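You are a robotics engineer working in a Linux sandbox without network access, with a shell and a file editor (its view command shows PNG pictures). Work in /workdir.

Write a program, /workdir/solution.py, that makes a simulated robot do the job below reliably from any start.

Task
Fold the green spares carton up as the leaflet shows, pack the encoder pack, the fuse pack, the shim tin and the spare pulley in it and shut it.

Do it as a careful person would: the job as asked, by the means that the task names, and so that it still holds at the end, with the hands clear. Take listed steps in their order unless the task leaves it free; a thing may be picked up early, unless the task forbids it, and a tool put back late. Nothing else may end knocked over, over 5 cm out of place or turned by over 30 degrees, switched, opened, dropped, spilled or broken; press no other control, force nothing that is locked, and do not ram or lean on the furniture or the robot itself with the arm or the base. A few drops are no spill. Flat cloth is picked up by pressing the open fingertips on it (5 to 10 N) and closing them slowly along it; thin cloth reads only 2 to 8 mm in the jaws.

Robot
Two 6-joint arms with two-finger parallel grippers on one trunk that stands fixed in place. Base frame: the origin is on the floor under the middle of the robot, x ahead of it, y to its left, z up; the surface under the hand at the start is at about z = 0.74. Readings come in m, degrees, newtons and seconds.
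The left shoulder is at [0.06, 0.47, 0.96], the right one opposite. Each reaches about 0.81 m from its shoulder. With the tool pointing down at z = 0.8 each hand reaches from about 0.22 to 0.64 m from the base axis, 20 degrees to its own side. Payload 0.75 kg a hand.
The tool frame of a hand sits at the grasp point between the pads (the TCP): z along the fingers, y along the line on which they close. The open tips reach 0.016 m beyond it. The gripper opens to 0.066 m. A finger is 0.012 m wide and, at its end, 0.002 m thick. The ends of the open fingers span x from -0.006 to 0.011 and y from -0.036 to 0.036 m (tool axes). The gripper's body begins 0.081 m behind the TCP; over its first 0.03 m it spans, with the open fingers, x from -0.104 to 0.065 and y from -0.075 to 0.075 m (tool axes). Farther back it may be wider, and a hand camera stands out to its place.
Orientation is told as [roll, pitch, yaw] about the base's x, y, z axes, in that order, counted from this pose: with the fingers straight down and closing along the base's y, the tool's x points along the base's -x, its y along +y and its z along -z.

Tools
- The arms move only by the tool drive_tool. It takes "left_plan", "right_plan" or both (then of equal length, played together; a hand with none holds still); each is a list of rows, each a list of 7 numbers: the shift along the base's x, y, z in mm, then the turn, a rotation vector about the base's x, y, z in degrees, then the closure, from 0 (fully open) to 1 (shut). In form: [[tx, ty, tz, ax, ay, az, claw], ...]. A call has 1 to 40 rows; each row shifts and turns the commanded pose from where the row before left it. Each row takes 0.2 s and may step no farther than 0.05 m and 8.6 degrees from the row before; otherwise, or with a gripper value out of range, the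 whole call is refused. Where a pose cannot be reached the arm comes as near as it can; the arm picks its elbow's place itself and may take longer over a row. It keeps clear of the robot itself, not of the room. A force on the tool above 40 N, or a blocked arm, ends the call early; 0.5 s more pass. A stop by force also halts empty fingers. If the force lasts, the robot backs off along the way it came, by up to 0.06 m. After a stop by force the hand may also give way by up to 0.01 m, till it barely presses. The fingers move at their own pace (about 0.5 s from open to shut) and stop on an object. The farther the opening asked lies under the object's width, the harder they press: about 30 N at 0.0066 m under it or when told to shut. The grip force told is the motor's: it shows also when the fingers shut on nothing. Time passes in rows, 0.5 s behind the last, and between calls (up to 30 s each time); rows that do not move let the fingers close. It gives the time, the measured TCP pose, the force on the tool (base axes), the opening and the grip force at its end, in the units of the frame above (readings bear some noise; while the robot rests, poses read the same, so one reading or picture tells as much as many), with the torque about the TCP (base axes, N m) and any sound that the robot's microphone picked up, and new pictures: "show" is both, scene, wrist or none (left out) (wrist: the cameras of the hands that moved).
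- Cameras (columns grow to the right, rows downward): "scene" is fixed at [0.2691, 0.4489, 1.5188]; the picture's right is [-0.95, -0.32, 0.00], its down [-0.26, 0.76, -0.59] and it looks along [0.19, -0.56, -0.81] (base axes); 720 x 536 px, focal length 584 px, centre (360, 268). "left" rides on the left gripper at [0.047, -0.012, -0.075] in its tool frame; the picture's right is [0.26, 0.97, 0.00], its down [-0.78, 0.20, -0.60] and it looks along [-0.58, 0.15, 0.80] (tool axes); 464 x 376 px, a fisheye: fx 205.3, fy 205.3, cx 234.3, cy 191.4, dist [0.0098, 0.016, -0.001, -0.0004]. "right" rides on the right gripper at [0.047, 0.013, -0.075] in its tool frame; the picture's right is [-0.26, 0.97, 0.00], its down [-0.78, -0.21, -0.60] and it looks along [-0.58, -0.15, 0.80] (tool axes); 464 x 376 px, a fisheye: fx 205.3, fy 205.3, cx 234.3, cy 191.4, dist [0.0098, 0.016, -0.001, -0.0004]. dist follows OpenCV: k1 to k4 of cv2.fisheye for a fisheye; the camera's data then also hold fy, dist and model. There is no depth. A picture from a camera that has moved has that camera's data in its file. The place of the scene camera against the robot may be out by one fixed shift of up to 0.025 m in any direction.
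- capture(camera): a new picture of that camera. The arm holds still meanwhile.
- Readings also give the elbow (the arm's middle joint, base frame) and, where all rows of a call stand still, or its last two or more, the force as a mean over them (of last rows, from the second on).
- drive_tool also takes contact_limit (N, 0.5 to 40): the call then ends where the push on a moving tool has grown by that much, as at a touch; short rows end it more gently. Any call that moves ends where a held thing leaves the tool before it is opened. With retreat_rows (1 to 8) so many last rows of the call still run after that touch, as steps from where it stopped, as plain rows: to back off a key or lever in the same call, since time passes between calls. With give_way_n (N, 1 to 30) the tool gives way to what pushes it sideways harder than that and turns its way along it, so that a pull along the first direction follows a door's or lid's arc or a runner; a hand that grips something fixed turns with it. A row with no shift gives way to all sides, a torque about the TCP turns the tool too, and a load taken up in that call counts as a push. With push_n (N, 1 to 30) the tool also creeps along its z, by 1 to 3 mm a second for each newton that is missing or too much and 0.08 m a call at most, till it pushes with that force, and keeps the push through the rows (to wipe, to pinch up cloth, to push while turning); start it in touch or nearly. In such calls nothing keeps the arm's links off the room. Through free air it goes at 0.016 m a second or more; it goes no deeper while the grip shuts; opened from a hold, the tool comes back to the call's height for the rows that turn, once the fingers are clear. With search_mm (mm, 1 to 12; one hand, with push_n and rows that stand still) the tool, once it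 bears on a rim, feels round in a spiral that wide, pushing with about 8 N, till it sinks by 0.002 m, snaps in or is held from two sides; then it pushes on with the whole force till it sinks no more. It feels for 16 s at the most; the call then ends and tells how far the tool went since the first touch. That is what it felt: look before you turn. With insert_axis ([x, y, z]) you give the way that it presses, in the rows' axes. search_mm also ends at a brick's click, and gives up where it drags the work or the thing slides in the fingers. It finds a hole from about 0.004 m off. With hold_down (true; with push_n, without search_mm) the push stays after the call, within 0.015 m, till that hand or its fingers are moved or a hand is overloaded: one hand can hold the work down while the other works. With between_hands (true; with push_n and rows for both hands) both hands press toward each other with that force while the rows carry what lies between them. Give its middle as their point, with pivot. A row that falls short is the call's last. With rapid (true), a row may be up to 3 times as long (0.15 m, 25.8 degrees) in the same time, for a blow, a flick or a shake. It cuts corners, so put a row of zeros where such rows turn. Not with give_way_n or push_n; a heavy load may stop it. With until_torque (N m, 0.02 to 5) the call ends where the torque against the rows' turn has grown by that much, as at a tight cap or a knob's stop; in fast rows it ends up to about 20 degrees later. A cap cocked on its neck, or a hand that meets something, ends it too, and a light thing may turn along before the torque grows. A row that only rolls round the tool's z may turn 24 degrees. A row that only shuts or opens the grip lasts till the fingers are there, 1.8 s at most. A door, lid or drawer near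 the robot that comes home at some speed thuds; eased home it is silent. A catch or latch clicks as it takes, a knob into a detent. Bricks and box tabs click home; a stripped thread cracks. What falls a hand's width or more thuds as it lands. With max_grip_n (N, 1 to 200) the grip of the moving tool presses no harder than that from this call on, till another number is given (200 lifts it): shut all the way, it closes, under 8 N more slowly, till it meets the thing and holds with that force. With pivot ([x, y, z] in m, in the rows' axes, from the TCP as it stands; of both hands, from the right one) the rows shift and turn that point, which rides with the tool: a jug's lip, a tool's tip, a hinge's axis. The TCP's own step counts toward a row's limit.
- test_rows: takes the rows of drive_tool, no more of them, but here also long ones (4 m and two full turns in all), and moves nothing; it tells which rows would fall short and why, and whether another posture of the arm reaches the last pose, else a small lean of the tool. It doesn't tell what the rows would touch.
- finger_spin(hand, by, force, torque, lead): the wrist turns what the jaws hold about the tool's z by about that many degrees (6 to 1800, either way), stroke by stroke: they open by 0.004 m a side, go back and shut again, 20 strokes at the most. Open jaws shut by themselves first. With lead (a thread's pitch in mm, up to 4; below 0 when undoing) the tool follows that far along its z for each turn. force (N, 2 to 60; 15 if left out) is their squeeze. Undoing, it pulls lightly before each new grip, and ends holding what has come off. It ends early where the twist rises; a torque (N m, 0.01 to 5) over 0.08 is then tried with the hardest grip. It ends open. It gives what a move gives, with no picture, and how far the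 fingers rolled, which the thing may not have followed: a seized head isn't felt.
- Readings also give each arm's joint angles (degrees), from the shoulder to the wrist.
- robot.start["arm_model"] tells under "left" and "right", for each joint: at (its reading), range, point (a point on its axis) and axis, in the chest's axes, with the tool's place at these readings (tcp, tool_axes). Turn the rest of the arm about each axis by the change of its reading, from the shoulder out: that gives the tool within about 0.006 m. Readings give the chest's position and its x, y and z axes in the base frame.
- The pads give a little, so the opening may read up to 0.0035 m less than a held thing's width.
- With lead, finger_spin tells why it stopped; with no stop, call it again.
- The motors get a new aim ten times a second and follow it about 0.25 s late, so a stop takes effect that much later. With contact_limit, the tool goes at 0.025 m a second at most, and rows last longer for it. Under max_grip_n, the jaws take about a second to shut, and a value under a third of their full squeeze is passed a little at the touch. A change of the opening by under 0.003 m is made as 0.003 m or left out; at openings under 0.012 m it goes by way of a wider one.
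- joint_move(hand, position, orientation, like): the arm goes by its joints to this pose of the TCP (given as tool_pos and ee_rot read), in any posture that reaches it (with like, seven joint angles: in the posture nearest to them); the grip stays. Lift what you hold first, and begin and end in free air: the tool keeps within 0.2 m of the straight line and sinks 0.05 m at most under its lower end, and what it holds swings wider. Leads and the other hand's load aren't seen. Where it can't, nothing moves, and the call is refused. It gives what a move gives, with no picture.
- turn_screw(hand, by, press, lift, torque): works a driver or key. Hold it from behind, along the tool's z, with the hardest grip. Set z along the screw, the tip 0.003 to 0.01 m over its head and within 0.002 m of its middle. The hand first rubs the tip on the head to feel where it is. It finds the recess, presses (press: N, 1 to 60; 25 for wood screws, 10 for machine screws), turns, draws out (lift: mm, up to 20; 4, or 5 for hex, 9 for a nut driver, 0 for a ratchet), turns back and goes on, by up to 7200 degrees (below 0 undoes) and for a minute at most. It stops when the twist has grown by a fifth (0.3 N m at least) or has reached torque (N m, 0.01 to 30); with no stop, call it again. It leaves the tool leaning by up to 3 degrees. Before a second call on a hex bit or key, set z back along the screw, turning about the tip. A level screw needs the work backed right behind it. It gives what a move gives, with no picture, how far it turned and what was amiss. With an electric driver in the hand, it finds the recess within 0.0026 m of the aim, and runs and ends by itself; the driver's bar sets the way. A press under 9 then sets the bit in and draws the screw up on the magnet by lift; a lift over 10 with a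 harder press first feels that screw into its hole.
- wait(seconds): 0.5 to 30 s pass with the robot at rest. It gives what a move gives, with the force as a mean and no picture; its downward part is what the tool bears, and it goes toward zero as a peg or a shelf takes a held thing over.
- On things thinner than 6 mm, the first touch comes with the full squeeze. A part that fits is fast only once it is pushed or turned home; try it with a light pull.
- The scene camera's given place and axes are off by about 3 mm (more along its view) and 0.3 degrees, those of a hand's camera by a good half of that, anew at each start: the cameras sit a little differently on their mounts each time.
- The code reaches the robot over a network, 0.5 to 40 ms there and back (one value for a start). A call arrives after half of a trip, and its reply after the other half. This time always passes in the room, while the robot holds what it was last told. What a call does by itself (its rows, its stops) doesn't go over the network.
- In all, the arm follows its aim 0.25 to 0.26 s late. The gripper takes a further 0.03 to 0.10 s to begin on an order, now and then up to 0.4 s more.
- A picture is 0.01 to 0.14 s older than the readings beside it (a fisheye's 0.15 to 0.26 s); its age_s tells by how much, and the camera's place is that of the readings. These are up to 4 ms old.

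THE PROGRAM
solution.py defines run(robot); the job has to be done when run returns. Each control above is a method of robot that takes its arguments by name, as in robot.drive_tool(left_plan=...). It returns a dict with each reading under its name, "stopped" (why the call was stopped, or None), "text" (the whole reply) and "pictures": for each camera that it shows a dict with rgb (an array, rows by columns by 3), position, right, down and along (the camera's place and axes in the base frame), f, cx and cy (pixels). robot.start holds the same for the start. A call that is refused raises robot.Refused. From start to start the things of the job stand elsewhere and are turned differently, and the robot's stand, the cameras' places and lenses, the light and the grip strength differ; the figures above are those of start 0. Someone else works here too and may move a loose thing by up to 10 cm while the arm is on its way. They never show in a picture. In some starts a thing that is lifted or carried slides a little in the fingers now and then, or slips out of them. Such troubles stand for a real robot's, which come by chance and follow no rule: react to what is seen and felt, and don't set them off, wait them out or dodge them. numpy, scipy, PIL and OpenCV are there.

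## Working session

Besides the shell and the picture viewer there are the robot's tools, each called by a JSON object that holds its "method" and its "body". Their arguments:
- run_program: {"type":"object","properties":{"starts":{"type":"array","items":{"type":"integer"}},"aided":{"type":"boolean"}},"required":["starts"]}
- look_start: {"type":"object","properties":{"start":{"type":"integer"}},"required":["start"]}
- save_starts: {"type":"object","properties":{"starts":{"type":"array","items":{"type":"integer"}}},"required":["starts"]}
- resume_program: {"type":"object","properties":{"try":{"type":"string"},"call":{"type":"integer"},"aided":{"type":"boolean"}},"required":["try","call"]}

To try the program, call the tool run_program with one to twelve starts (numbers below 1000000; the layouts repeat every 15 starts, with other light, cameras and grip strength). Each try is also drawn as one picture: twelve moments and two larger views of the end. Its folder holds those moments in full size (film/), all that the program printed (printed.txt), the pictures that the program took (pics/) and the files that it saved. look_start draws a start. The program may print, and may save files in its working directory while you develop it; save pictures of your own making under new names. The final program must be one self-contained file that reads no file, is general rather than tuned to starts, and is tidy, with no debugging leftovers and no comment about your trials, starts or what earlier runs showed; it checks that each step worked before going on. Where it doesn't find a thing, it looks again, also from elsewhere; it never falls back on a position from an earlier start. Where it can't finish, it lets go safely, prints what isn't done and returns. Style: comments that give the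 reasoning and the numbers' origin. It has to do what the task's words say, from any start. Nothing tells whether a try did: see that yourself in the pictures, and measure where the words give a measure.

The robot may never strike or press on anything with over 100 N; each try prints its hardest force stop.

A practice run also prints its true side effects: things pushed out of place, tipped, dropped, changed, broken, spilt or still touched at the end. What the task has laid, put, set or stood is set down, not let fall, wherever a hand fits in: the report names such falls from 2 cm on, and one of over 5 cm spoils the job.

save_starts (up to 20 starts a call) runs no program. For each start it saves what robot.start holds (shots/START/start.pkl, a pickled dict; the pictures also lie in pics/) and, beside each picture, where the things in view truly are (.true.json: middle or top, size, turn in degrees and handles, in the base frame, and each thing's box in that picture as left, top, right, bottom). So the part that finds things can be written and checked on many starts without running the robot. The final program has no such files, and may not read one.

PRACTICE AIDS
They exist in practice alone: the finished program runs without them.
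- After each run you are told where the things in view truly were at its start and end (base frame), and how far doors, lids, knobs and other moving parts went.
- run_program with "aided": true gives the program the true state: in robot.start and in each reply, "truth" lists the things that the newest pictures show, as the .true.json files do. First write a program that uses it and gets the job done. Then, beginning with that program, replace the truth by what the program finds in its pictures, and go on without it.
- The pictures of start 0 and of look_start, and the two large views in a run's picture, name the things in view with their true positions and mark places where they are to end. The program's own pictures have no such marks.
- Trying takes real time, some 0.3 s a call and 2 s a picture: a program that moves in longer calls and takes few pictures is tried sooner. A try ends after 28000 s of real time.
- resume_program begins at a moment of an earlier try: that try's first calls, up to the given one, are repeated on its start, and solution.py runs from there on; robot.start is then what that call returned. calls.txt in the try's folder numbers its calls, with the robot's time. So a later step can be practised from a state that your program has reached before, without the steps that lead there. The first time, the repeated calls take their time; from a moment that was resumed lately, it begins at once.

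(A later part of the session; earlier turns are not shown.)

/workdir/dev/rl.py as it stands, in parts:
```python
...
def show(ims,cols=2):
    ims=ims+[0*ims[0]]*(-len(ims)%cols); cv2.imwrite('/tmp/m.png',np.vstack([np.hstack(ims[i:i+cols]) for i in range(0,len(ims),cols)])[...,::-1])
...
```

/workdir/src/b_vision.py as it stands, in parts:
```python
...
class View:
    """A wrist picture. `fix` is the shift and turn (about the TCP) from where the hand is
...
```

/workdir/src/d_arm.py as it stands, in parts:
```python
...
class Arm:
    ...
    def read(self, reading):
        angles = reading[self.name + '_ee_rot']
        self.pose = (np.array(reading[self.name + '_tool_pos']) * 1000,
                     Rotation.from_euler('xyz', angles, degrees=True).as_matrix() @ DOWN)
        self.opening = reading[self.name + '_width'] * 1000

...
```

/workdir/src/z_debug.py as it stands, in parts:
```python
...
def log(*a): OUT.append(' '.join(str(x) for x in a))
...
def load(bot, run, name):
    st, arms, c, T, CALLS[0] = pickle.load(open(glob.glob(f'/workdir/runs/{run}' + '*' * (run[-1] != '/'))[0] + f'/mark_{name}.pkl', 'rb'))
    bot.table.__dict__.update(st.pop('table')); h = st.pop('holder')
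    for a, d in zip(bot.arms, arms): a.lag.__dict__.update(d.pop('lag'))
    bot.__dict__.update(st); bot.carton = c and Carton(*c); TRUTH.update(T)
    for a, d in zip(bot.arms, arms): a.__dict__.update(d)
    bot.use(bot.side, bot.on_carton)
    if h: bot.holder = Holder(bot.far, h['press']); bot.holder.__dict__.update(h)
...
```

View /tmp/m.png

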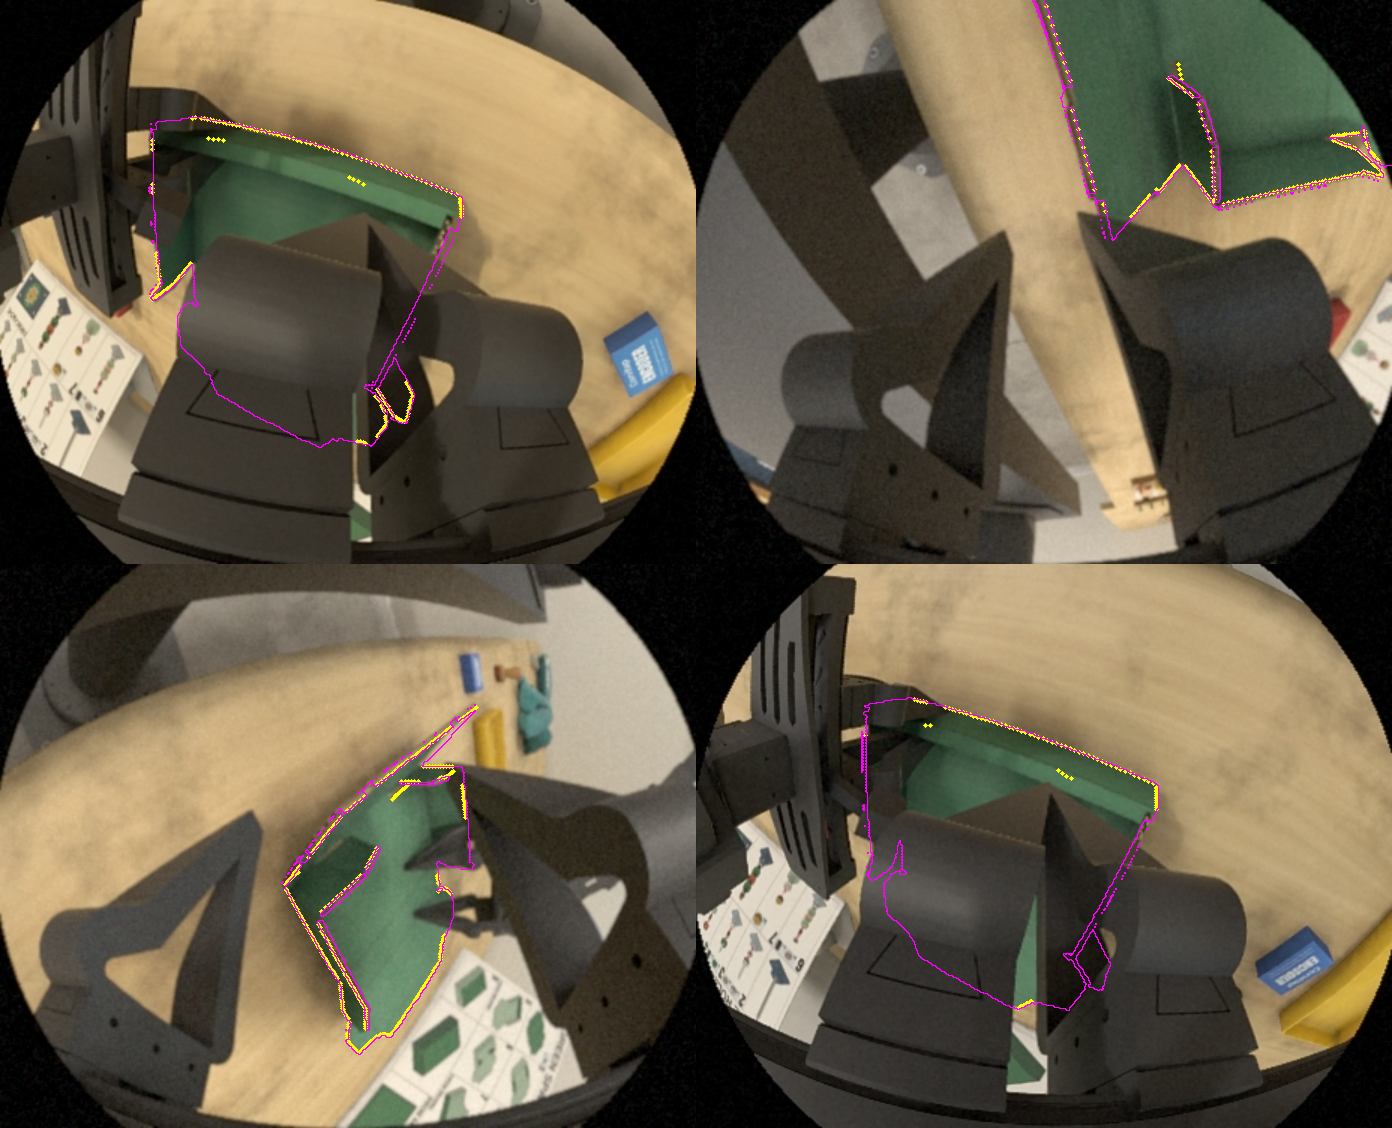

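```bash
cd /workdir; cat > /tmp/t2.py <<'E'
exec(open('/workdir/dev/rl.py').read().split("if __name__")[0])
ims=[]
for run,i in (('047_start12',37),('047_start13',35),('047_start13',34),('047_start6',31),('047_start6',21),('047_start1/',11)):
    p=pickle.load(open(glob.glob(f'/workdir/runs/{run}'+'*'*(run[-1]!='/'))[0]+'/log.pkl','rb'))[i]
    v=View(p['pic'],p['tcp']); l=v.bright/np.percentile(v.bright,80)
    im=(255*(p['pic']['rgb']/255)**.7).astype('u1')
    old=v.dark>0; new=(v.green<.35)&(l<0.36)&~old; new2=(v.green<.35)&(l<0.46)&~old&~new
    im[old]=im[old]*.5+np.array([0,0,120]); im[new]=(255,0,0); im[new2]=(255,200,0); ims.append(im)
show(ims,3)
E
python3 /tmp/t2.py
```

```text
(no output)
```

View /tmp/m.png

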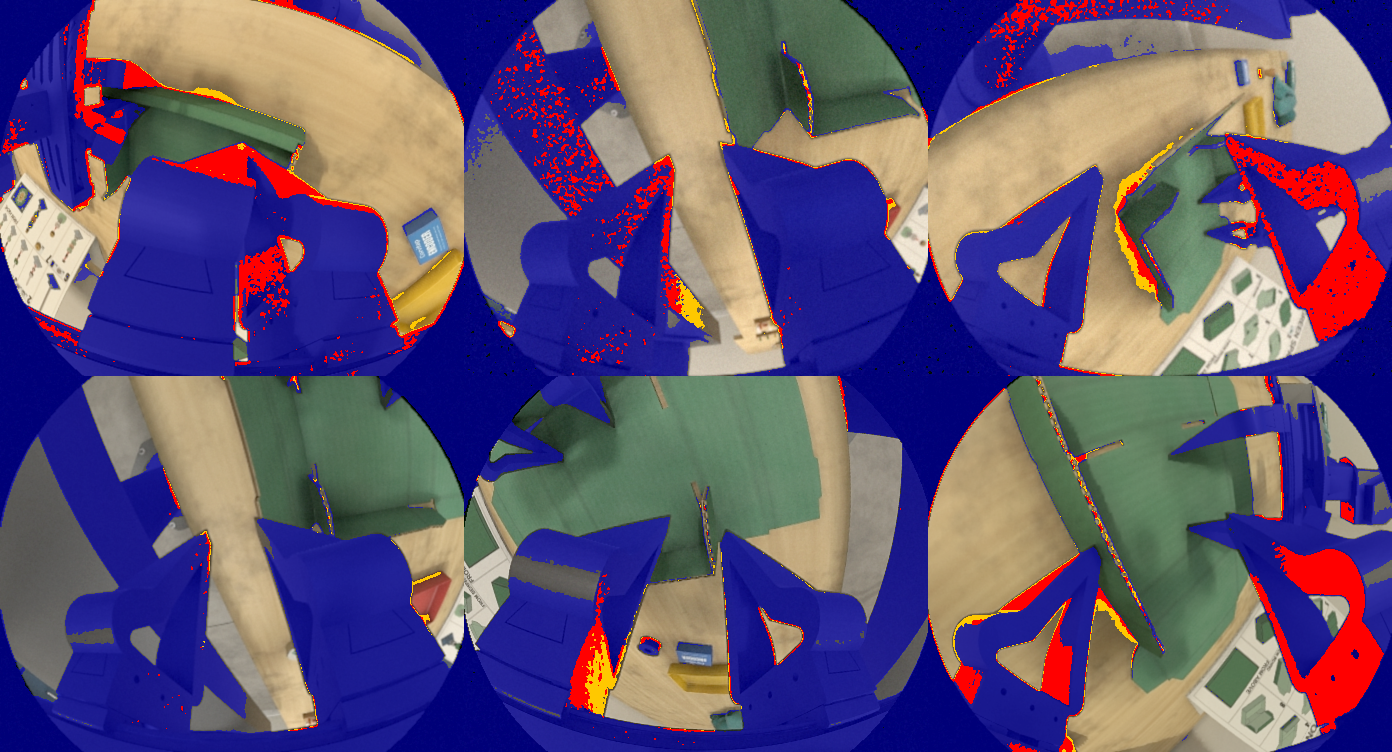

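```bash
cd /workdir; ls; wc -l src/*.py dev/*.py dev/*.sh; cat src/d_arm.py
```

```text
__pycache__
dev
pics
runs
shots
solution.py
src
start0
   208 src/a_model.py
   264 src/b_vision.py
   152 src/c_items.py
   342 src/d_arm.py
   269 src/e_table.py
   226 src/f_front.py
   177 src/g_back.py
   138 src/z_debug.py
     4 dev/dry.py
    14 dev/e1.py
    13 dev/e10.py
    14 dev/e2.py
    26 dev/e3.py
    14 dev/e4.py
    38 dev/e5.py
    19 dev/e6.py
    21 dev/e7.py
    41 dev/e8.py
    49 dev/e9.py
    35 dev/fake.py
    30 dev/geo.py
    14 dev/lay.py
    90 dev/lib0.py
   152 dev/lib1.py
   197 dev/lib2.py
    24 dev/mont.py
    18 dev/rl.py
   188 dev/steps.py
    20 dev/t1.py
    20 dev/t10.py
     6 dev/t11.py
    19 dev/t12.py
    18 dev/t13.py
    13 dev/t14.py
    24 dev/t15.py
    19 dev/t2.py
    34 dev/t3.py
    17 dev/t4.py
    19 dev/t5.py
    16 dev/t6.py
    12 dev/t7.py
    14 dev/t8.py
    27 dev/t9.py
    74 dev/vis0.py
   154 dev/vis1.py
    16 dev/x1.py
    20 dev/x2.py
     8 dev/x3.py
     2 dev/b.sh
     3 dev/m.sh
     3 dev/o.sh
  3335 total

# ---------------------------------------------------------------- the arms

DOWN = np.diag([-1., 1, -1])  # the tool's axes with the fingers down, closing along y
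OPEN = 66.
BETWEEN, LOWER = V(3, 0, 16), V(3, OPEN / 2, 16)  # between the fingertips; the near one, open
# Links and ranges as in robot.start['arm_model'], whose third joint never moves.
UPPER_ARM, FOREARM, HAND = V(60, 0, 300), 300., 200.
LOWEST, HIGHEST = V(-172, -101, 16, -172, -102, -172), V(172, 68, 175, 172, 123, 172)
# Measured by pressing on the table (N m/rad) and by reversing each joint (degrees).
STIFFNESS = V(67, 270, 210, 40, 110, 10)
SLACK = V(0.12, 0.68, 0.44, 0.11, 0.19, 0.12)


def forward(shoulder, q):
    upper = rz(q[0]) @ ry(q[1])
    lower = upper @ ry(q[2])
    R = lower @ rz(q[3]) @ ry(q[4]) @ rz(q[5])
    return shoulder + upper @ UPPER_ARM + FOREARM * lower[:, 2] + HAND * R[:, 2], R


def inverse(shoulder, p, R, near):
    """Joint angles for a pose, the nearest to `near`. Out of reach, the elbow is straight."""
    wrist = p - HAND * R[:, 2] - shoulder
    upper, kink = norm(UPPER_ARM), np.arctan2(UPPER_ARM[0], UPPER_ARM[2])
    bend = np.arccos(np.clip((wrist @ wrist - upper ** 2 - FOREARM ** 2) / (2 * upper * FOREARM), -1, 1))
    pitch = (np.arctan2(norm(wrist[:2]), wrist[2]) - kink
             - np.arctan2(FOREARM * np.sin(bend), upper + FOREARM * np.cos(bend)))
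    arm = np.degrees([np.arctan2(wrist[1], wrist[0]), pitch, bend + kink])
    M = (rz(arm[0]) @ ry(arm[1] + arm[2])).T @ R
    q = np.r_[arm, np.degrees([np.arctan2(M[1, 2], M[0, 2]), np.arccos(np.clip(M[2, 2], -1, 1)),
                               np.arctan2(M[2, 1], -M[2, 0])])]
    flipped = q * [1, 1, 1, 1, -1, 1] + [0, 0, 0, 180, 0, 180]
    return near + min((wrap(q - near), wrap(flipped - near)), key=lambda d: abs(d).sum())


def in_range(q):
    return bool(np.all((q > LOWEST) & (q < HIGHEST)))


class To:
    """A point on a hand's way: where its tip is, how it is turned from fingers-down, how wide
    it is open (None: as before) and the force it exerts there."""

    def __init__(self, at=None, R=None, width=None, force=(0, 0, 0)):
        self.at, self.R, self.width, self.force = at, R, width, V(*force)


class Frame:
    """Upright axes on the table, mirrored left to right if side is -1."""

    def __init__(self, pose=(0, 0, 0), side=1):
        self.origin, self.mirror = V(*pose[:2], TABLE), np.diag([1., side, 1])
        self.axes = rz(pose[2]) @ self.mirror


def jacobian(shoulder, q, tip):
    """What a degree of each joint does to a point of the tool (mm, base axes) and to the
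    tool's attitude (degrees, its own axes)."""
    p, R = forward(shoulder, q)
    moved = [forward(shoulder, q + d) for d in np.eye(6) * 0.01]
    return np.stack([np.r_[P - p + (Q - R) @ tip, np.degrees((R.T @ Q)[[2, 0, 1], [1, 2, 0]])]
                     for P, Q in moved], 1) / 0.01


class Lag:
    """How far an arm stops short of its aim, learnt by a Kalman filter as it moves. Each joint
    lags by its slack (friction) in the sense it last moved in, by its sag under gravity and by
    some 0.2 degrees that hold only near a posture. The last six figures are the shift and turn
    from the aim as counted here to the robot's own, which is never told."""

    def __init__(self):
        self.sense = np.zeros(6)
        self.x = np.r_[SLACK, 0, -1.4, np.zeros(16)]
        self.P = np.diag(np.r_[0.2 * SLACK, 0.1, 0.7, 0.5, 0.1, 0.3, 0.1, [0.2] * 6, np.zeros(6)] ** 2)

    def lose_aim(self, shoulder, q):
        """At the start and after a stop, the robot's aim is what keeps the arm where it is."""
        self.sense[:], self.x[18:] = 0, 0
        self.x[18:21] = self.aim(shoulder, q, 0)[0] - forward(shoulder, q)[0]
        self.P[18:], self.P[:, 18:] = 0, 0
        self.P[18:, 18:] = np.diag([4, 4, 6, 1, 1, 0.5]) ** 2

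    def follow(self, change):
        self.sense = np.clip(self.sense + change / 0.1, -1, 1)
        keep = np.ones(24)
        keep[12:18] = np.exp(-norm(change) / 30)
        self.x *= keep
        self.P = self.P * np.outer(keep, keep) + np.diag(1 - keep ** 2) * 0.2 ** 2

    def terms(self, q):
        forearm = sind(q[1] + q[2])
        levers = 1, (sind(q[1] + 11) + forearm) / 1.4, forearm, 1, 1, 1
        return np.c_[np.diag(self.sense), np.diag(levers), np.eye(6)]

    def aim(self, shoulder, q, load):
        p, R = forward(shoulder, q + self.terms(q) @ self.x[:18] + load)
        return p - self.x[18:21], R @ turn(-self.x[21:])

    def learn(self, shoulder, q, aim):
        aimed = inverse(shoulder, aim[0] + self.x[18:21], aim[1] @ turn(self.x[21:]), q)
        k = abs(self.sense) == 1
        miss = (aimed - q - self.terms(q) @ self.x[:18])[k].clip(-3, 3)
        H = np.c_[self.terms(q), -np.linalg.inv(jacobian(shoulder, q, np.zeros(3)))][k]
        noise = V(0.1, 0.15, 0.15, 0.3, 0.15, 0.3)[k]
        gain = self.P @ H.T @ np.linalg.inv(H @ self.P @ H.T + np.diag(noise ** 2))
        self.x += gain @ miss
        self.P -= gain @ H @ self.P


class Arm:
    """Turns a way for the fingertip into rows that allow for friction, load and sag."""

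    def __init__(self, name, side, reading):
        self.name, self.side, self.shoulder = name, side, V(60, 470 * side, 960)
        self.frame, self.tip, self.lag = Frame(), BETWEEN, Lag()
        self.mount, self.fixes, self.fix, self.hold_fix = np.zeros(3), [], np.zeros(6), None
        self.q = V(-55 * side, 20, 75, 0, 85, -55 * side)
        self.read(reading)
        self.width = self.opening
        self.restart()

    def read(self, reading):
        angles = reading[self.name + '_ee_rot']
        self.pose = (np.array(reading[self.name + '_tool_pos']) * 1000,
                     Rotation.from_euler('xyz', angles, degrees=True).as_matrix() @ DOWN)
        self.opening = reading[self.name + '_width'] * 1000

    def restart(self):
        self.aim = self.goal = self.pose
        self.q, self.force = self.joints(self.pose), np.zeros(3)
        self.lag.lose_aim(self.shoulder, self.q)

    def joints(self, pose):
        return inverse(self.shoulder, *pose, self.q)

    def as_read(self, at, R):
        """The reading at which the tip truly is at `at` and the tool truly turned by R."""
        f = self.frame
        R = f.axes @ R @ f.mirror @ DOWN
        return f.origin + f.axes @ at - R @ f.mirror @ self.tip - self.fix[:3], turn(-self.fix[3:]) @ R

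    def as_true(self, p, R):
        f, R = self.frame, turn(self.fix[3:]) @ R
        return f.axes.T @ (p + self.fix[:3] + R @ f.mirror @ self.tip - f.origin), f.axes.T @ R @ DOWN @ f.mirror

    @property
    def at(self):
        return self.as_true(*self.pose)[0]

    def levers(self):
        """Metres that the tip moves, in the frame's axes, for a radian of each joint."""
        J = jacobian(self.shoulder, self.q, self.frame.mirror @ self.tip)
        return self.frame.axes.T @ np.degrees(J[:3]) / 1000

    def spring(self):
        """The tip's stiffness in N/mm."""
        J = self.levers()
        return np.linalg.inv(J / STIFFNESS @ J.T) / 1000

    def path(self, way, step, swing):
        (p, R), width, force = self.as_true(*self.goal), self.width, self.force
        path = []
        for to in way:
            P = p if to.at is None else V(*to.at)
            a = lean_and_yaw(R)
            by = 0 * a if to.R is None else lean_and_yaw(to.R) - a
            width = width if to.width is None else to.width
            n = int(max(norm(P - p) / step, norm(by) / swing, norm(to.force - force) / 5) + 0.999) or 1
            path += [(p + (P - p) * s, turn((a + by * s)[:3]) @ rz((a + by * s)[3]), width,
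                      force + (to.force - force) * s) for s in np.arange(1, n + 1) / n]
            p, R, _, force = path[-1]
        return path

    def check(self, path):
        q = self.q
        for at, R, _, _ in path:
            before, q = q, inverse(self.shoulder, *self.as_read(at, R), q)
            if np.any((q < np.minimum(LOWEST, before - 0.5)) | (q > np.maximum(HIGHEST, before + 0.5))):
                raise Trouble(f'the {self.name} arm cannot reach')

    def row(self, at, R, width, force):
        """The row that takes the hand on to one point of a path."""
        self.goal, self.width, self.force = self.as_read(at, R), width, force
        q = self.joints(self.goal)
        self.lag.follow(q - self.q)
        self.q = q
        p, R = self.lag.aim(self.shoulder, q, np.degrees(force @ self.levers() / STIFFNESS))
        shift, by = p - self.aim[0], rotvec(R @ self.aim[1].T)
        share = 1 / max(1, norm(shift) / 49, norm(by) / 8.5)  # the limits of a row
        self.aim = self.aim[0] + share * shift, turn(share * by) @ self.aim[1]
        return [float(x) for x in (*(share * shift), *(share * by), np.clip(1 - width / OPEN, 0, 1))]

    def learn(self):
        """To be called at rest in free air."""
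        self.q = self.joints(self.pose)
        self.lag.learn(self.shoulder, self.q, self.aim)


class Stopped(Trouble):
    """The robot has ended a move early."""


class Bot:
    """The robot and what is known of the table. `near` is the arm on the side that the frame
    calls left and does the work; `far` mostly holds the carton."""

    def __init__(self, robot):
        self.robot = robot
        self.arms = Arm('left', 1, robot.start), Arm('right', -1, robot.start)
        self.table, self.carton, self.holder, self.place = Table(), None, None, None
        self.use(1)

    def use(self, side, on_carton=False):
        self.side, self.on_carton = side, on_carton
        self.near, self.far = self.arms[::side]
        for arm in self.arms:
            arm.frame = Frame(self.carton.pose if on_carton else (0, 0, 0), side)

    def mine(self, name):
        """The full name of the near arm's 'side', 'wing', ..."""
        return f'{self.near.name} {name}'

    def note(self, reading):
        for arm in self.arms:
            arm.read(reading)
        if reading['stopped']:
            for arm in self.arms:
                arm.restart()
            raise Stopped(reading['stopped'])
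        return reading['text']

    def wait(self, seconds):
        return self.note(self.robot.wait(seconds=seconds))

    def move(self, near=(), far=(), step=25, swing=6, rest=0, **options):
        """Plays ways for one or both hands, then `rest` rows of standing still."""
        paths = {arm: arm.path(way, step, swing) for arm, way in ((self.near, near), (self.far, far)) if way}
        rows, text = max(map(len, paths.values())) + rest, ''
        for arm, path in paths.items():
            arm.check(path)
            path += [path[-1]] * (rows - len(path))
        for i in range(0, rows, 40):
            plans = {arm.name + '_plan': [arm.row(*point) for point in path[i:i + 40]]
                     for arm, path in paths.items()}
            text += self.note(self.robot.drive_tool(**plans, **options))
        return text

    def glide(self, near=(), far=(), within=None, step=40):
        """A move through free air, corrected till the tips are `within` mm of their goals."""
        for _ in range(3):
            self.move(near, far, step=step, swing=7.5, rest=2)
            for arm, way in ((self.near, near), (self.far, far)):
                if way:
                    arm.learn()
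            near, far = ([To()] if way and within and norm(arm.at - arm.as_true(*arm.goal)[0]) > within else ()
                         for arm, way in ((self.near, near), (self.far, far)))
            if not near and not far:
                return

    def way(self, arm, way):
        """`way` as the argument that move and glide take for that arm."""
        return {'near' if arm is self.near else 'far': way}

    def view(self, arm):
        """A picture from a hand at rest. Its fix is expected near the mean of the last ones:
        it changes by some 3 mm and a degree with the posture."""
        picture = self.robot.capture(camera=arm.name)['pictures'][arm.name]
        tcp, R = arm.pose
        if arm.fixes:
            fix = np.mean(arm.fixes[-6:], 0) * [0.8, 0.8, 1, 1, 1, 0.9]  # or it drifts with the carton's pose
            return View(picture, tcp, R @ arm.mount, fix, (4, 4, 3, 2, 2, 1.5))
        return View(picture, tcp, R @ arm.mount, arm.fix, (7, 7, 5, 3, 3, 3))

    def look(self, arm, moved=True, unsure=()):
        """Finds the carton from where a hand is, and with it that hand's fix. `moved` tells that
        it may have been touched since it was last seen. Returns the view."""
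        view = self.view(arm)
        found = locate(self.carton, view, (6, 6, 3) if moved else (1, 1, 0.5), unsure)
        if found is None:
            shifted = self.carton.copy()
            search(shifted, [view], (108, 108, 30))
            found = locate(shifted, view, (20, 20, 6), unsure)
        if found is None:
            raise Trouble('the carton does not look as expected')
        self.carton, arm.fix = found, view.fix
        arm.fixes.append(view.fix)
        if self.holder:
            self.holder.anchor = self.holder.arm.pose[0]
        self.use(self.side, self.on_carton)
        return view

    def approach(self, arm, way, moved=True, unsure=()):
        """Goes along a way that ends near the carton and looks; again if that was not there."""
        for _ in range(3):
            self.glide(**self.way(arm, way))
            goal = arm.as_true(*arm.goal)[0]
            view = self.look(arm, moved, unsure)
            if norm(arm.as_true(*arm.goal)[0] - goal) < 20:
                return view
            way, moved = way[-1:], True
        raise Trouble('the carton is not where it was seen')

    def servo(self, way, extra=(0, 0, 0), axes=(1, 1, 1), again=0, **options):
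        """Takes the near hand through points in touch with the card. After each, `extra` force
        is added for what it still falls short along the given axes (the waist yields 5 mm to a
        newton), and the holder is braced against the push. Returns that force."""
        extra = V(*extra) * axes
        for to in way + way[-1:] * again:
            force, at, far = to.force + extra, to.at, ()
            if self.holder:
                at, far = at + self.holder.drift(), [To(force=self.holder.force(force))]
            for last in (False, False, True):
                try:
                    self.move([To(at, to.R, to.width, force)], far, **options)
                    break
                except Stopped as stop:  # card that slides between the fingers counts as lost
                    if last or 'left the tool' not in str(stop):
                        raise
            extra = np.clip(extra + 0.6 * self.near.spring() @ ((at - self.near.at) * axes) * axes, -9, 9)
            if self.holder:
                self.holder.brace()
        return extra


class Holder:
    """A hand that holds the carton where it has got hold of it."""

    def __init__(self, arm, force):
        self.arm, self.press, self.anchor, self.extra = arm, V(*force), arm.pose[0], np.zeros(3)

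    def force(self, push):
        """The table's friction takes about half of a push on the carton."""
        return self.press + self.extra - 0.5 * push * [1, 1, 0]

    def drift(self):
        """How far the carton has been pushed along with the hand."""
        return self.arm.frame.axes.T @ (self.arm.pose[0] - self.anchor) * [1, 1, 0]

    def brace(self):
        self.extra[:2] = np.clip(self.extra - 0.5 * self.arm.spring() @ self.drift(), -8, 8)[:2]
```

```bash
cd /workdir; cat src/e_table.py
```

```text
# ---------------------------------------------------------------- laying the table out

# Places for the left fingertips to look down from (x, y, lean away from the robot). From the
# first the two cameras see all but what the fingers hide; the others look behind them.
LOOKOUTS = [(350, 190, 0), (470, 110, 10), (330, 290, 0), (480, 250, 15), (280, 110, 0)]
LOOKOUT_HEIGHT = 240  # over the tallest thing on the table, the 210 mm roller


def survey(bot, wanted=(), unsure=()):
    """Looks down with both hands till the carton and the wanted items have been seen."""
    missing, carton = set(wanted), None
    for x, y, lean in LOOKOUTS:
        bot.use(1)
        for arm in bot.arms:
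            arm.tip = BETWEEN
        bot.glide(*([To((*arm.at[:2], max(arm.at[2], LOOKOUT_HEIGHT - 60))),
                     To((x, y * arm.side, LOOKOUT_HEIGHT), ry(-lean), OPEN)] for arm in bot.arms))
        views = [bot.view(arm) for arm in bot.arms]
        for arm, view in zip(bot.arms, views):
            if not arm.mount.any():
                arm.mount = mount_error(view, arm.pose[1], arm.opening)
                view.mount = arm.pose[1] @ arm.mount
        guess = (carton or bot.carton or Carton((400, 0, 0))).copy()
        if carton is None:
            search(guess, views, (120, 120, 42) if bot.carton else (144, 204, 66))
        for arm, view in zip(bot.arms, views):
            found = locate(carton or guess, view, (3, 3, 1) if carton else (30, 30, 10), unsure)
            if found is None:
                view.fix = view.guess
            else:
                carton = bot.carton = found
                arm.fix = view.fix
            missing -= set(bot.table.take_in(view, arm.side))
        if carton and not missing:
            return
    raise Trouble('not found: ' + ', '.join(sorted(missing) + ['the carton'] * (carton is None)))


def choose_place(table):
    """Where the carton is folded (x, y), and the x at which it is packed and shut. Both arms
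    reach all of its front near (385, 0), and all of its lid once it is drawn in to x = 295.
    The hands need a lane 370 mm wide."""
    x = max(385, table.edge() + 145)
    lane = table.standing()[(MAP[:, 0, 0] > x - 110) & (MAP[:, 0, 0] < x + 215)].sum(0)
    y = min(range(-60, 61, 10), key=lambda y: lane[abs(MAP[0, :, 1] - y) < 185].sum() + 5 * abs(y))
    return x, y, max(295, table.edge() + 55)


# Outermost points of a hand's body in tool axes: the rail's ends and both cameras.
BODY = np.array([(x, y, -78) for x in (-15, 25) for y in (-75, 75)]
                + [(x, y, z) for x, z in ((66, -72), (66, -105), (-105, -90), (-105, -140)) for y in (-28, 28)])


def within_reach(arm, at, R):
    """Whether a hand can stand there, 25 mm short of its full reach, with its body over the
    trays and clear of the robot's platform (x < 172, up to 90 mm over the table)."""
    p, tool = arm.as_read(V(*at), R)
    q = inverse(arm.shoulder, p, tool, V(-50 * arm.side, 20, 80, 0, 80, 0))
    body = p + BODY @ tool.T - TABLE * UP
    return (in_range(q) and 40 < q[2] < 165 and q[1] < 62 and 15 < q[4] and abs(q[5]) < 160
            and body[:, 2].min() > 35 and np.all((body[:, 0] > 185) | (body[:, 2] > 102)))


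Grasp = namedtuple('Grasp', 'arm yaw lean width')
GRASP_HEIGHT = 5  # of the fingertips over an item's foot
ITEM_GRIP = 8     # N: many times an item's weight, and light on the card packs


def choose_grasp(bot, name):
    """The most upright grasp that has room for the fingers, across the narrow side if it can be."""
    pose, (length, width, _) = bot.table.items[name], ITEMS[name]
    room, options = room_round(bot.table.taken(but=name)), []
    for arm in bot.arms:
        for by in range(0, 360, 90 if length > width else 15):
            yaw, span = wrap(pose[2] + by), length if by % 180 else width
            fingers = pose[:2] + np.outer((1, -1), rz(yaw)[:2, 1]) * (span / 2 + 15)
            cost = (abs(yaw + 20 * arm.side) / 60 + 4 * (span > width) + max(0, 20 - room[cell(fingers)].min())
                    + 6 * (arm.side * pose[1] < 0))
            options += [(cost + abs(lean) / 8, Grasp(arm, yaw, lean, span))
                        for lean in range(-36, 37, 12) if abs(yaw) < 150]
    for _, grasp in sorted(options, key=lambda option: option[0]):
        if all(within_reach(grasp.arm, (*pose[:2], z), rz(grasp.yaw) @ ry(grasp.lean)) for z in (GRASP_HEIGHT, 80)):
            return grasp
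    raise Trouble(f'the {name} is out of reach')


def over(xy, z, yaw, lean, width=None):
    """Fingers that lean reach a little past the item's middle, so that their pads lie on it."""
    return To(V(*xy[:2], z) - rz(yaw)[:, 0] * 7 * sind(lean), rz(yaw) @ ry(lean), width)


def transfer(bot, arm, to, height=110):
    """Brings an empty hand to a place by way of a height that clears the open carton's walls."""
    there = V(*to.at)
    bot.glide(**bot.way(arm, [To((*arm.at[:2], max(arm.at[2], height))),
                              To((*there[:2], max(there[2], height)), to.R, to.width), to]))


def pick_up(bot, name):
    """Takes an item in the fingers, looking at it from close by first. Returns the grasp."""
    bot.use(1)
    for _ in range(4):
        pose, grasp = bot.table.items[name], choose_grasp(bot, name)
        arm, (_, yaw, lean, width) = grasp.arm, grasp
        arm.tip = BETWEEN
        transfer(bot, arm, over(pose, 60, yaw, lean, OPEN))
        view = bot.view(arm)
        seen = find_item(view, colours(view), name, pose, 140)
        if seen is None:
            survey(bot, [name])
            continue
        turned = wrap(seen[2] - pose[2], 180) if 'pack' in name else 0
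        bot.table.items[name] = seen
        if norm(seen[:2] - pose[:2]) < 22 and abs(turned) < 15:
            break
    else:
        raise Trouble(f'the {name} is not where it was seen')
    arm.fix, yaw = view.fix, yaw + turned
    bot.glide(**bot.way(arm, [over(seen, 27, yaw, lean, min(OPEN, width + 22))]), within=2)
    bot.move(**bot.way(arm, [over(seen, GRASP_HEIGHT, yaw, lean)]), step=8, rest=1)
    if arm.at[2] > GRASP_HEIGHT + 7:
        raise Trouble(f'the fingers do not get down beside the {name}')
    bot.move(**bot.way(arm, [To(width=0)]), rest=4, max_grip_n=ITEM_GRIP)
    check_held(arm, name, width)
    return Grasp(arm, yaw, lean, width)


def check_held(arm, name, width):
    if not width - 6 < arm.opening < width + 4:  # the pads give by up to 3.5 mm
        raise Trouble(f'the {name} is not in the fingers')


def set_down(bot, name, grasp, xy, yaw, floor, gap):
    """Lowers the held item on to a surface and lets go by `gap` only when it stands there."""
    arm = grasp.arm
    bot.glide(**bot.way(arm, [over(xy, floor + GRASP_HEIGHT + 24, yaw, grasp.lean)]), within=2, step=15)
    check_held(arm, name, grasp.width)
    down = over(xy, floor + GRASP_HEIGHT - 1, yaw, grasp.lean)
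    down.force = -2 * UP
    bot.move(**bot.way(arm, [down]), step=6, rest=2)
    height = arm.at[2] - floor - GRASP_HEIGHT
    bot.move(**bot.way(arm, [To(width=min(OPEN, arm.opening + gap))]), rest=2, max_grip_n=200)
    bot.move(**bot.way(arm, [To(arm.at + 25 * UP)]), step=10)
    return height


def kept_clear(bot):
    """The lane that the hands work in and all that the blank sweeps on its way there."""
    taken = (abs(MAP[..., 1] - bot.place[1]) < 200).astype('u1')
    for share in np.linspace(0, 1, 8):
        pose = bot.carton.pose + share * (V(*bot.place[:2], 0) - bot.carton.pose)
        for panel in PANELS.values():
            paint(taken, pose[:2] + np.array(panel.outline) @ rz(pose[2])[:2, :2].T)
    return taken


def lay_aside(bot, name):
    """Moves an item that is in the way to the nearest free spot, square to the robot."""
    lane = room_round(kept_clear(bot))
    if lane[cell(bot.table.items[name])] > 35:
        return
    grasp = pick_up(bot, name)
    arm, pose = grasp.arm, bot.table.items[name]
    room = room_round(bot.table.taken(but=name) | (1 - bot.table.seen))
    x, y = MAP[::6, ::6, 0], MAP[::6, ::6, 1]
    cost = norm(MAP[::6, ::6] - pose[:2]) + 20 * np.maximum(0, 65 - room[::6, ::6])
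    cost[(lane[::6, ::6] < 48) | (x < bot.table.edge() + 50) | (y * arm.side < 0) | (abs(y) > 360)] = np.inf
    square_on = 0 if grasp.width == ITEMS[name][1] else 90
    yaw = grasp.yaw - wrap(grasp.yaw - square_on, 180) if 'pack' in name else grasp.yaw
    spots = MAP[::6, ::6].reshape(-1, 2)[np.argsort(cost, None)[:np.isfinite(cost).sum()]]
    spot, yaw = next(((s, w) for s in spots for w in (yaw, grasp.yaw)
                      if within_reach(arm, (*s, GRASP_HEIGHT), rz(w) @ ry(grasp.lean))
                      and within_reach(arm, (*s, 80), np.eye(3))), (pose[:2], grasp.yaw))
    high = GRASP_HEIGHT + 40  # over the trays' rims
    bot.glide(**bot.way(arm, [over(pose, high, grasp.yaw, grasp.lean), over(spot, high, yaw, grasp.lean)]), step=22)
    set_down(bot, name, grasp, spot, yaw, 0, 18)
    bot.table.items[name] = V(*spot, pose[2] + yaw - grasp.yaw)
    if lane[cell(spot)] < 35:
        raise Trouble(f'there is no free spot for the {name}')


# ---------------------------------------------------------------- holding the carton

SLANT = rx(-45)             # near hand: the lower finger can slide under a flap
PRESS = rx(30) @ rz(-90)    # far hand: both fingertips down, the body out of the way


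def press_down(bot, at, force, width=None, R=None):
    """Sets the far fingertips on card that lies on the table, wherever they meet it."""
    arm = bot.far
    bot.glide(far=[To(V(*at) + 9 * UP, R, width)], within=2.5)
    bot.move(far=[To(at, force=-6 * UP)], step=5, rest=1)
    for _ in range(3):
        here = arm.at
        bot.move(far=[To(here, force=-force * UP)], rest=1)
        if here[2] - arm.at[2] < 2:
            break
    if abs(arm.at[2] - at[2]) > 9:
        raise Trouble('the holding fingers do not rest on the card')
    bot.holder = Holder(arm, -force * UP)


def hold(bot, u, v, force=14, look=True, yaw=0):
    """The far hand presses the carton on the table. While the carton lies tilted on a finger
    it cannot be measured, and the hand's last fix for this attitude is used."""
    arm = bot.far
    arm.tip = BETWEEN
    way = [To((u, v - 10, 90), rz(yaw) @ PRESS, OPEN), To((u, v, 35))]
    if look:
        bot.approach(arm, way)
        arm.hold_fix = arm.fix
    else:
        arm.fix = arm.hold_fix
        bot.glide(far=way)
    press_down(bot, (u, v, CARD), force)


def let_go(bot, height=90):
    """The holder takes its force off before it rises, so that it doesn't drag the carton."""
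    if bot.holder:
        bot.holder, here = None, bot.far.at
        bot.move(far=[To(here)] + [To(width=30), To(), To()] * (bot.far.width == 0) + [To(here + 9 * UP)], step=3)
        bot.glide(far=[To(V(*here[:2], height) - V(0, 10, 0))])


def work_from(bot, side, height=130):
    """Makes the hand on that side the near one, with both hands out of each other's way."""
    let_go(bot)
    bot.use(side, on_carton=True)
    for arm in bot.arms:
        arm.tip = BETWEEN
    bot.glide(*([To((*arm.at[:2], max(arm.at[2], height - 30))), To((0, 150 * s, height), rx(-30 * s), OPEN)]
                for arm, s in ((bot.near, 1), (bot.far, -1))))


def slide(bot, pose):
    """Slides the flat blank to a pose; fingertips grip the card better than the table does. It
    takes both hands, for it pivots under one."""
    for side in (1, -1):
        bot.use(side, on_carton=True)
        hold(bot, 0, -85, 9, yaw=10 - side * bot.carton.pose[2] / 2)  # the wrist is near the end of its roll
    arms, old, new = (bot.near, bot.far), bot.near.frame, Frame(pose, bot.side)
    R = old.axes.T @ new.axes
    ends = [To(old.axes.T @ (new.origin - old.origin) + R @ arm.at, R @ arm.as_true(*arm.goal)[1]) for arm in arms]
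    for arm, end in zip(arms, ends):
        end.force = 3 * (end.at - arm.at) / max(norm(end.at - arm.at), 10) - 9 * UP
    for _ in range(3):
        bot.move(*([end] for end in ends), step=10, swing=3, rest=1)
        short = [(end.at - arm.at) * [1, 1, 0] for arm, end in zip(arms, ends)]
        if norm(short).max() < 4:
            break
        for arm, end, gap in zip(arms, ends, short):
            end.force[:2] = np.clip(end.force + 0.7 * arm.spring() @ gap, -8, 8)[:2]
    bot.carton.pose, bot.holder = pose.copy(), None
    bot.use(bot.side, on_carton=True)
    bot.move(*([To(arm.at), To(arm.at + 12 * UP)] for arm in arms), step=4)
    bot.glide(*([To(arm.at + 60 * UP)] for arm in arms))
    bot.look(bot.far)


def lay_out(bot):
    pose = V(*bot.place[:2], 0)
    for _ in range(4):
        if norm(bot.carton.pose[:2] - pose[:2]) < 12 and abs(bot.carton.pose[2]) < 3:
            return
        work_from(bot, 1)
        slide(bot, pose)
    raise Trouble('the blank does not slide into place')
```

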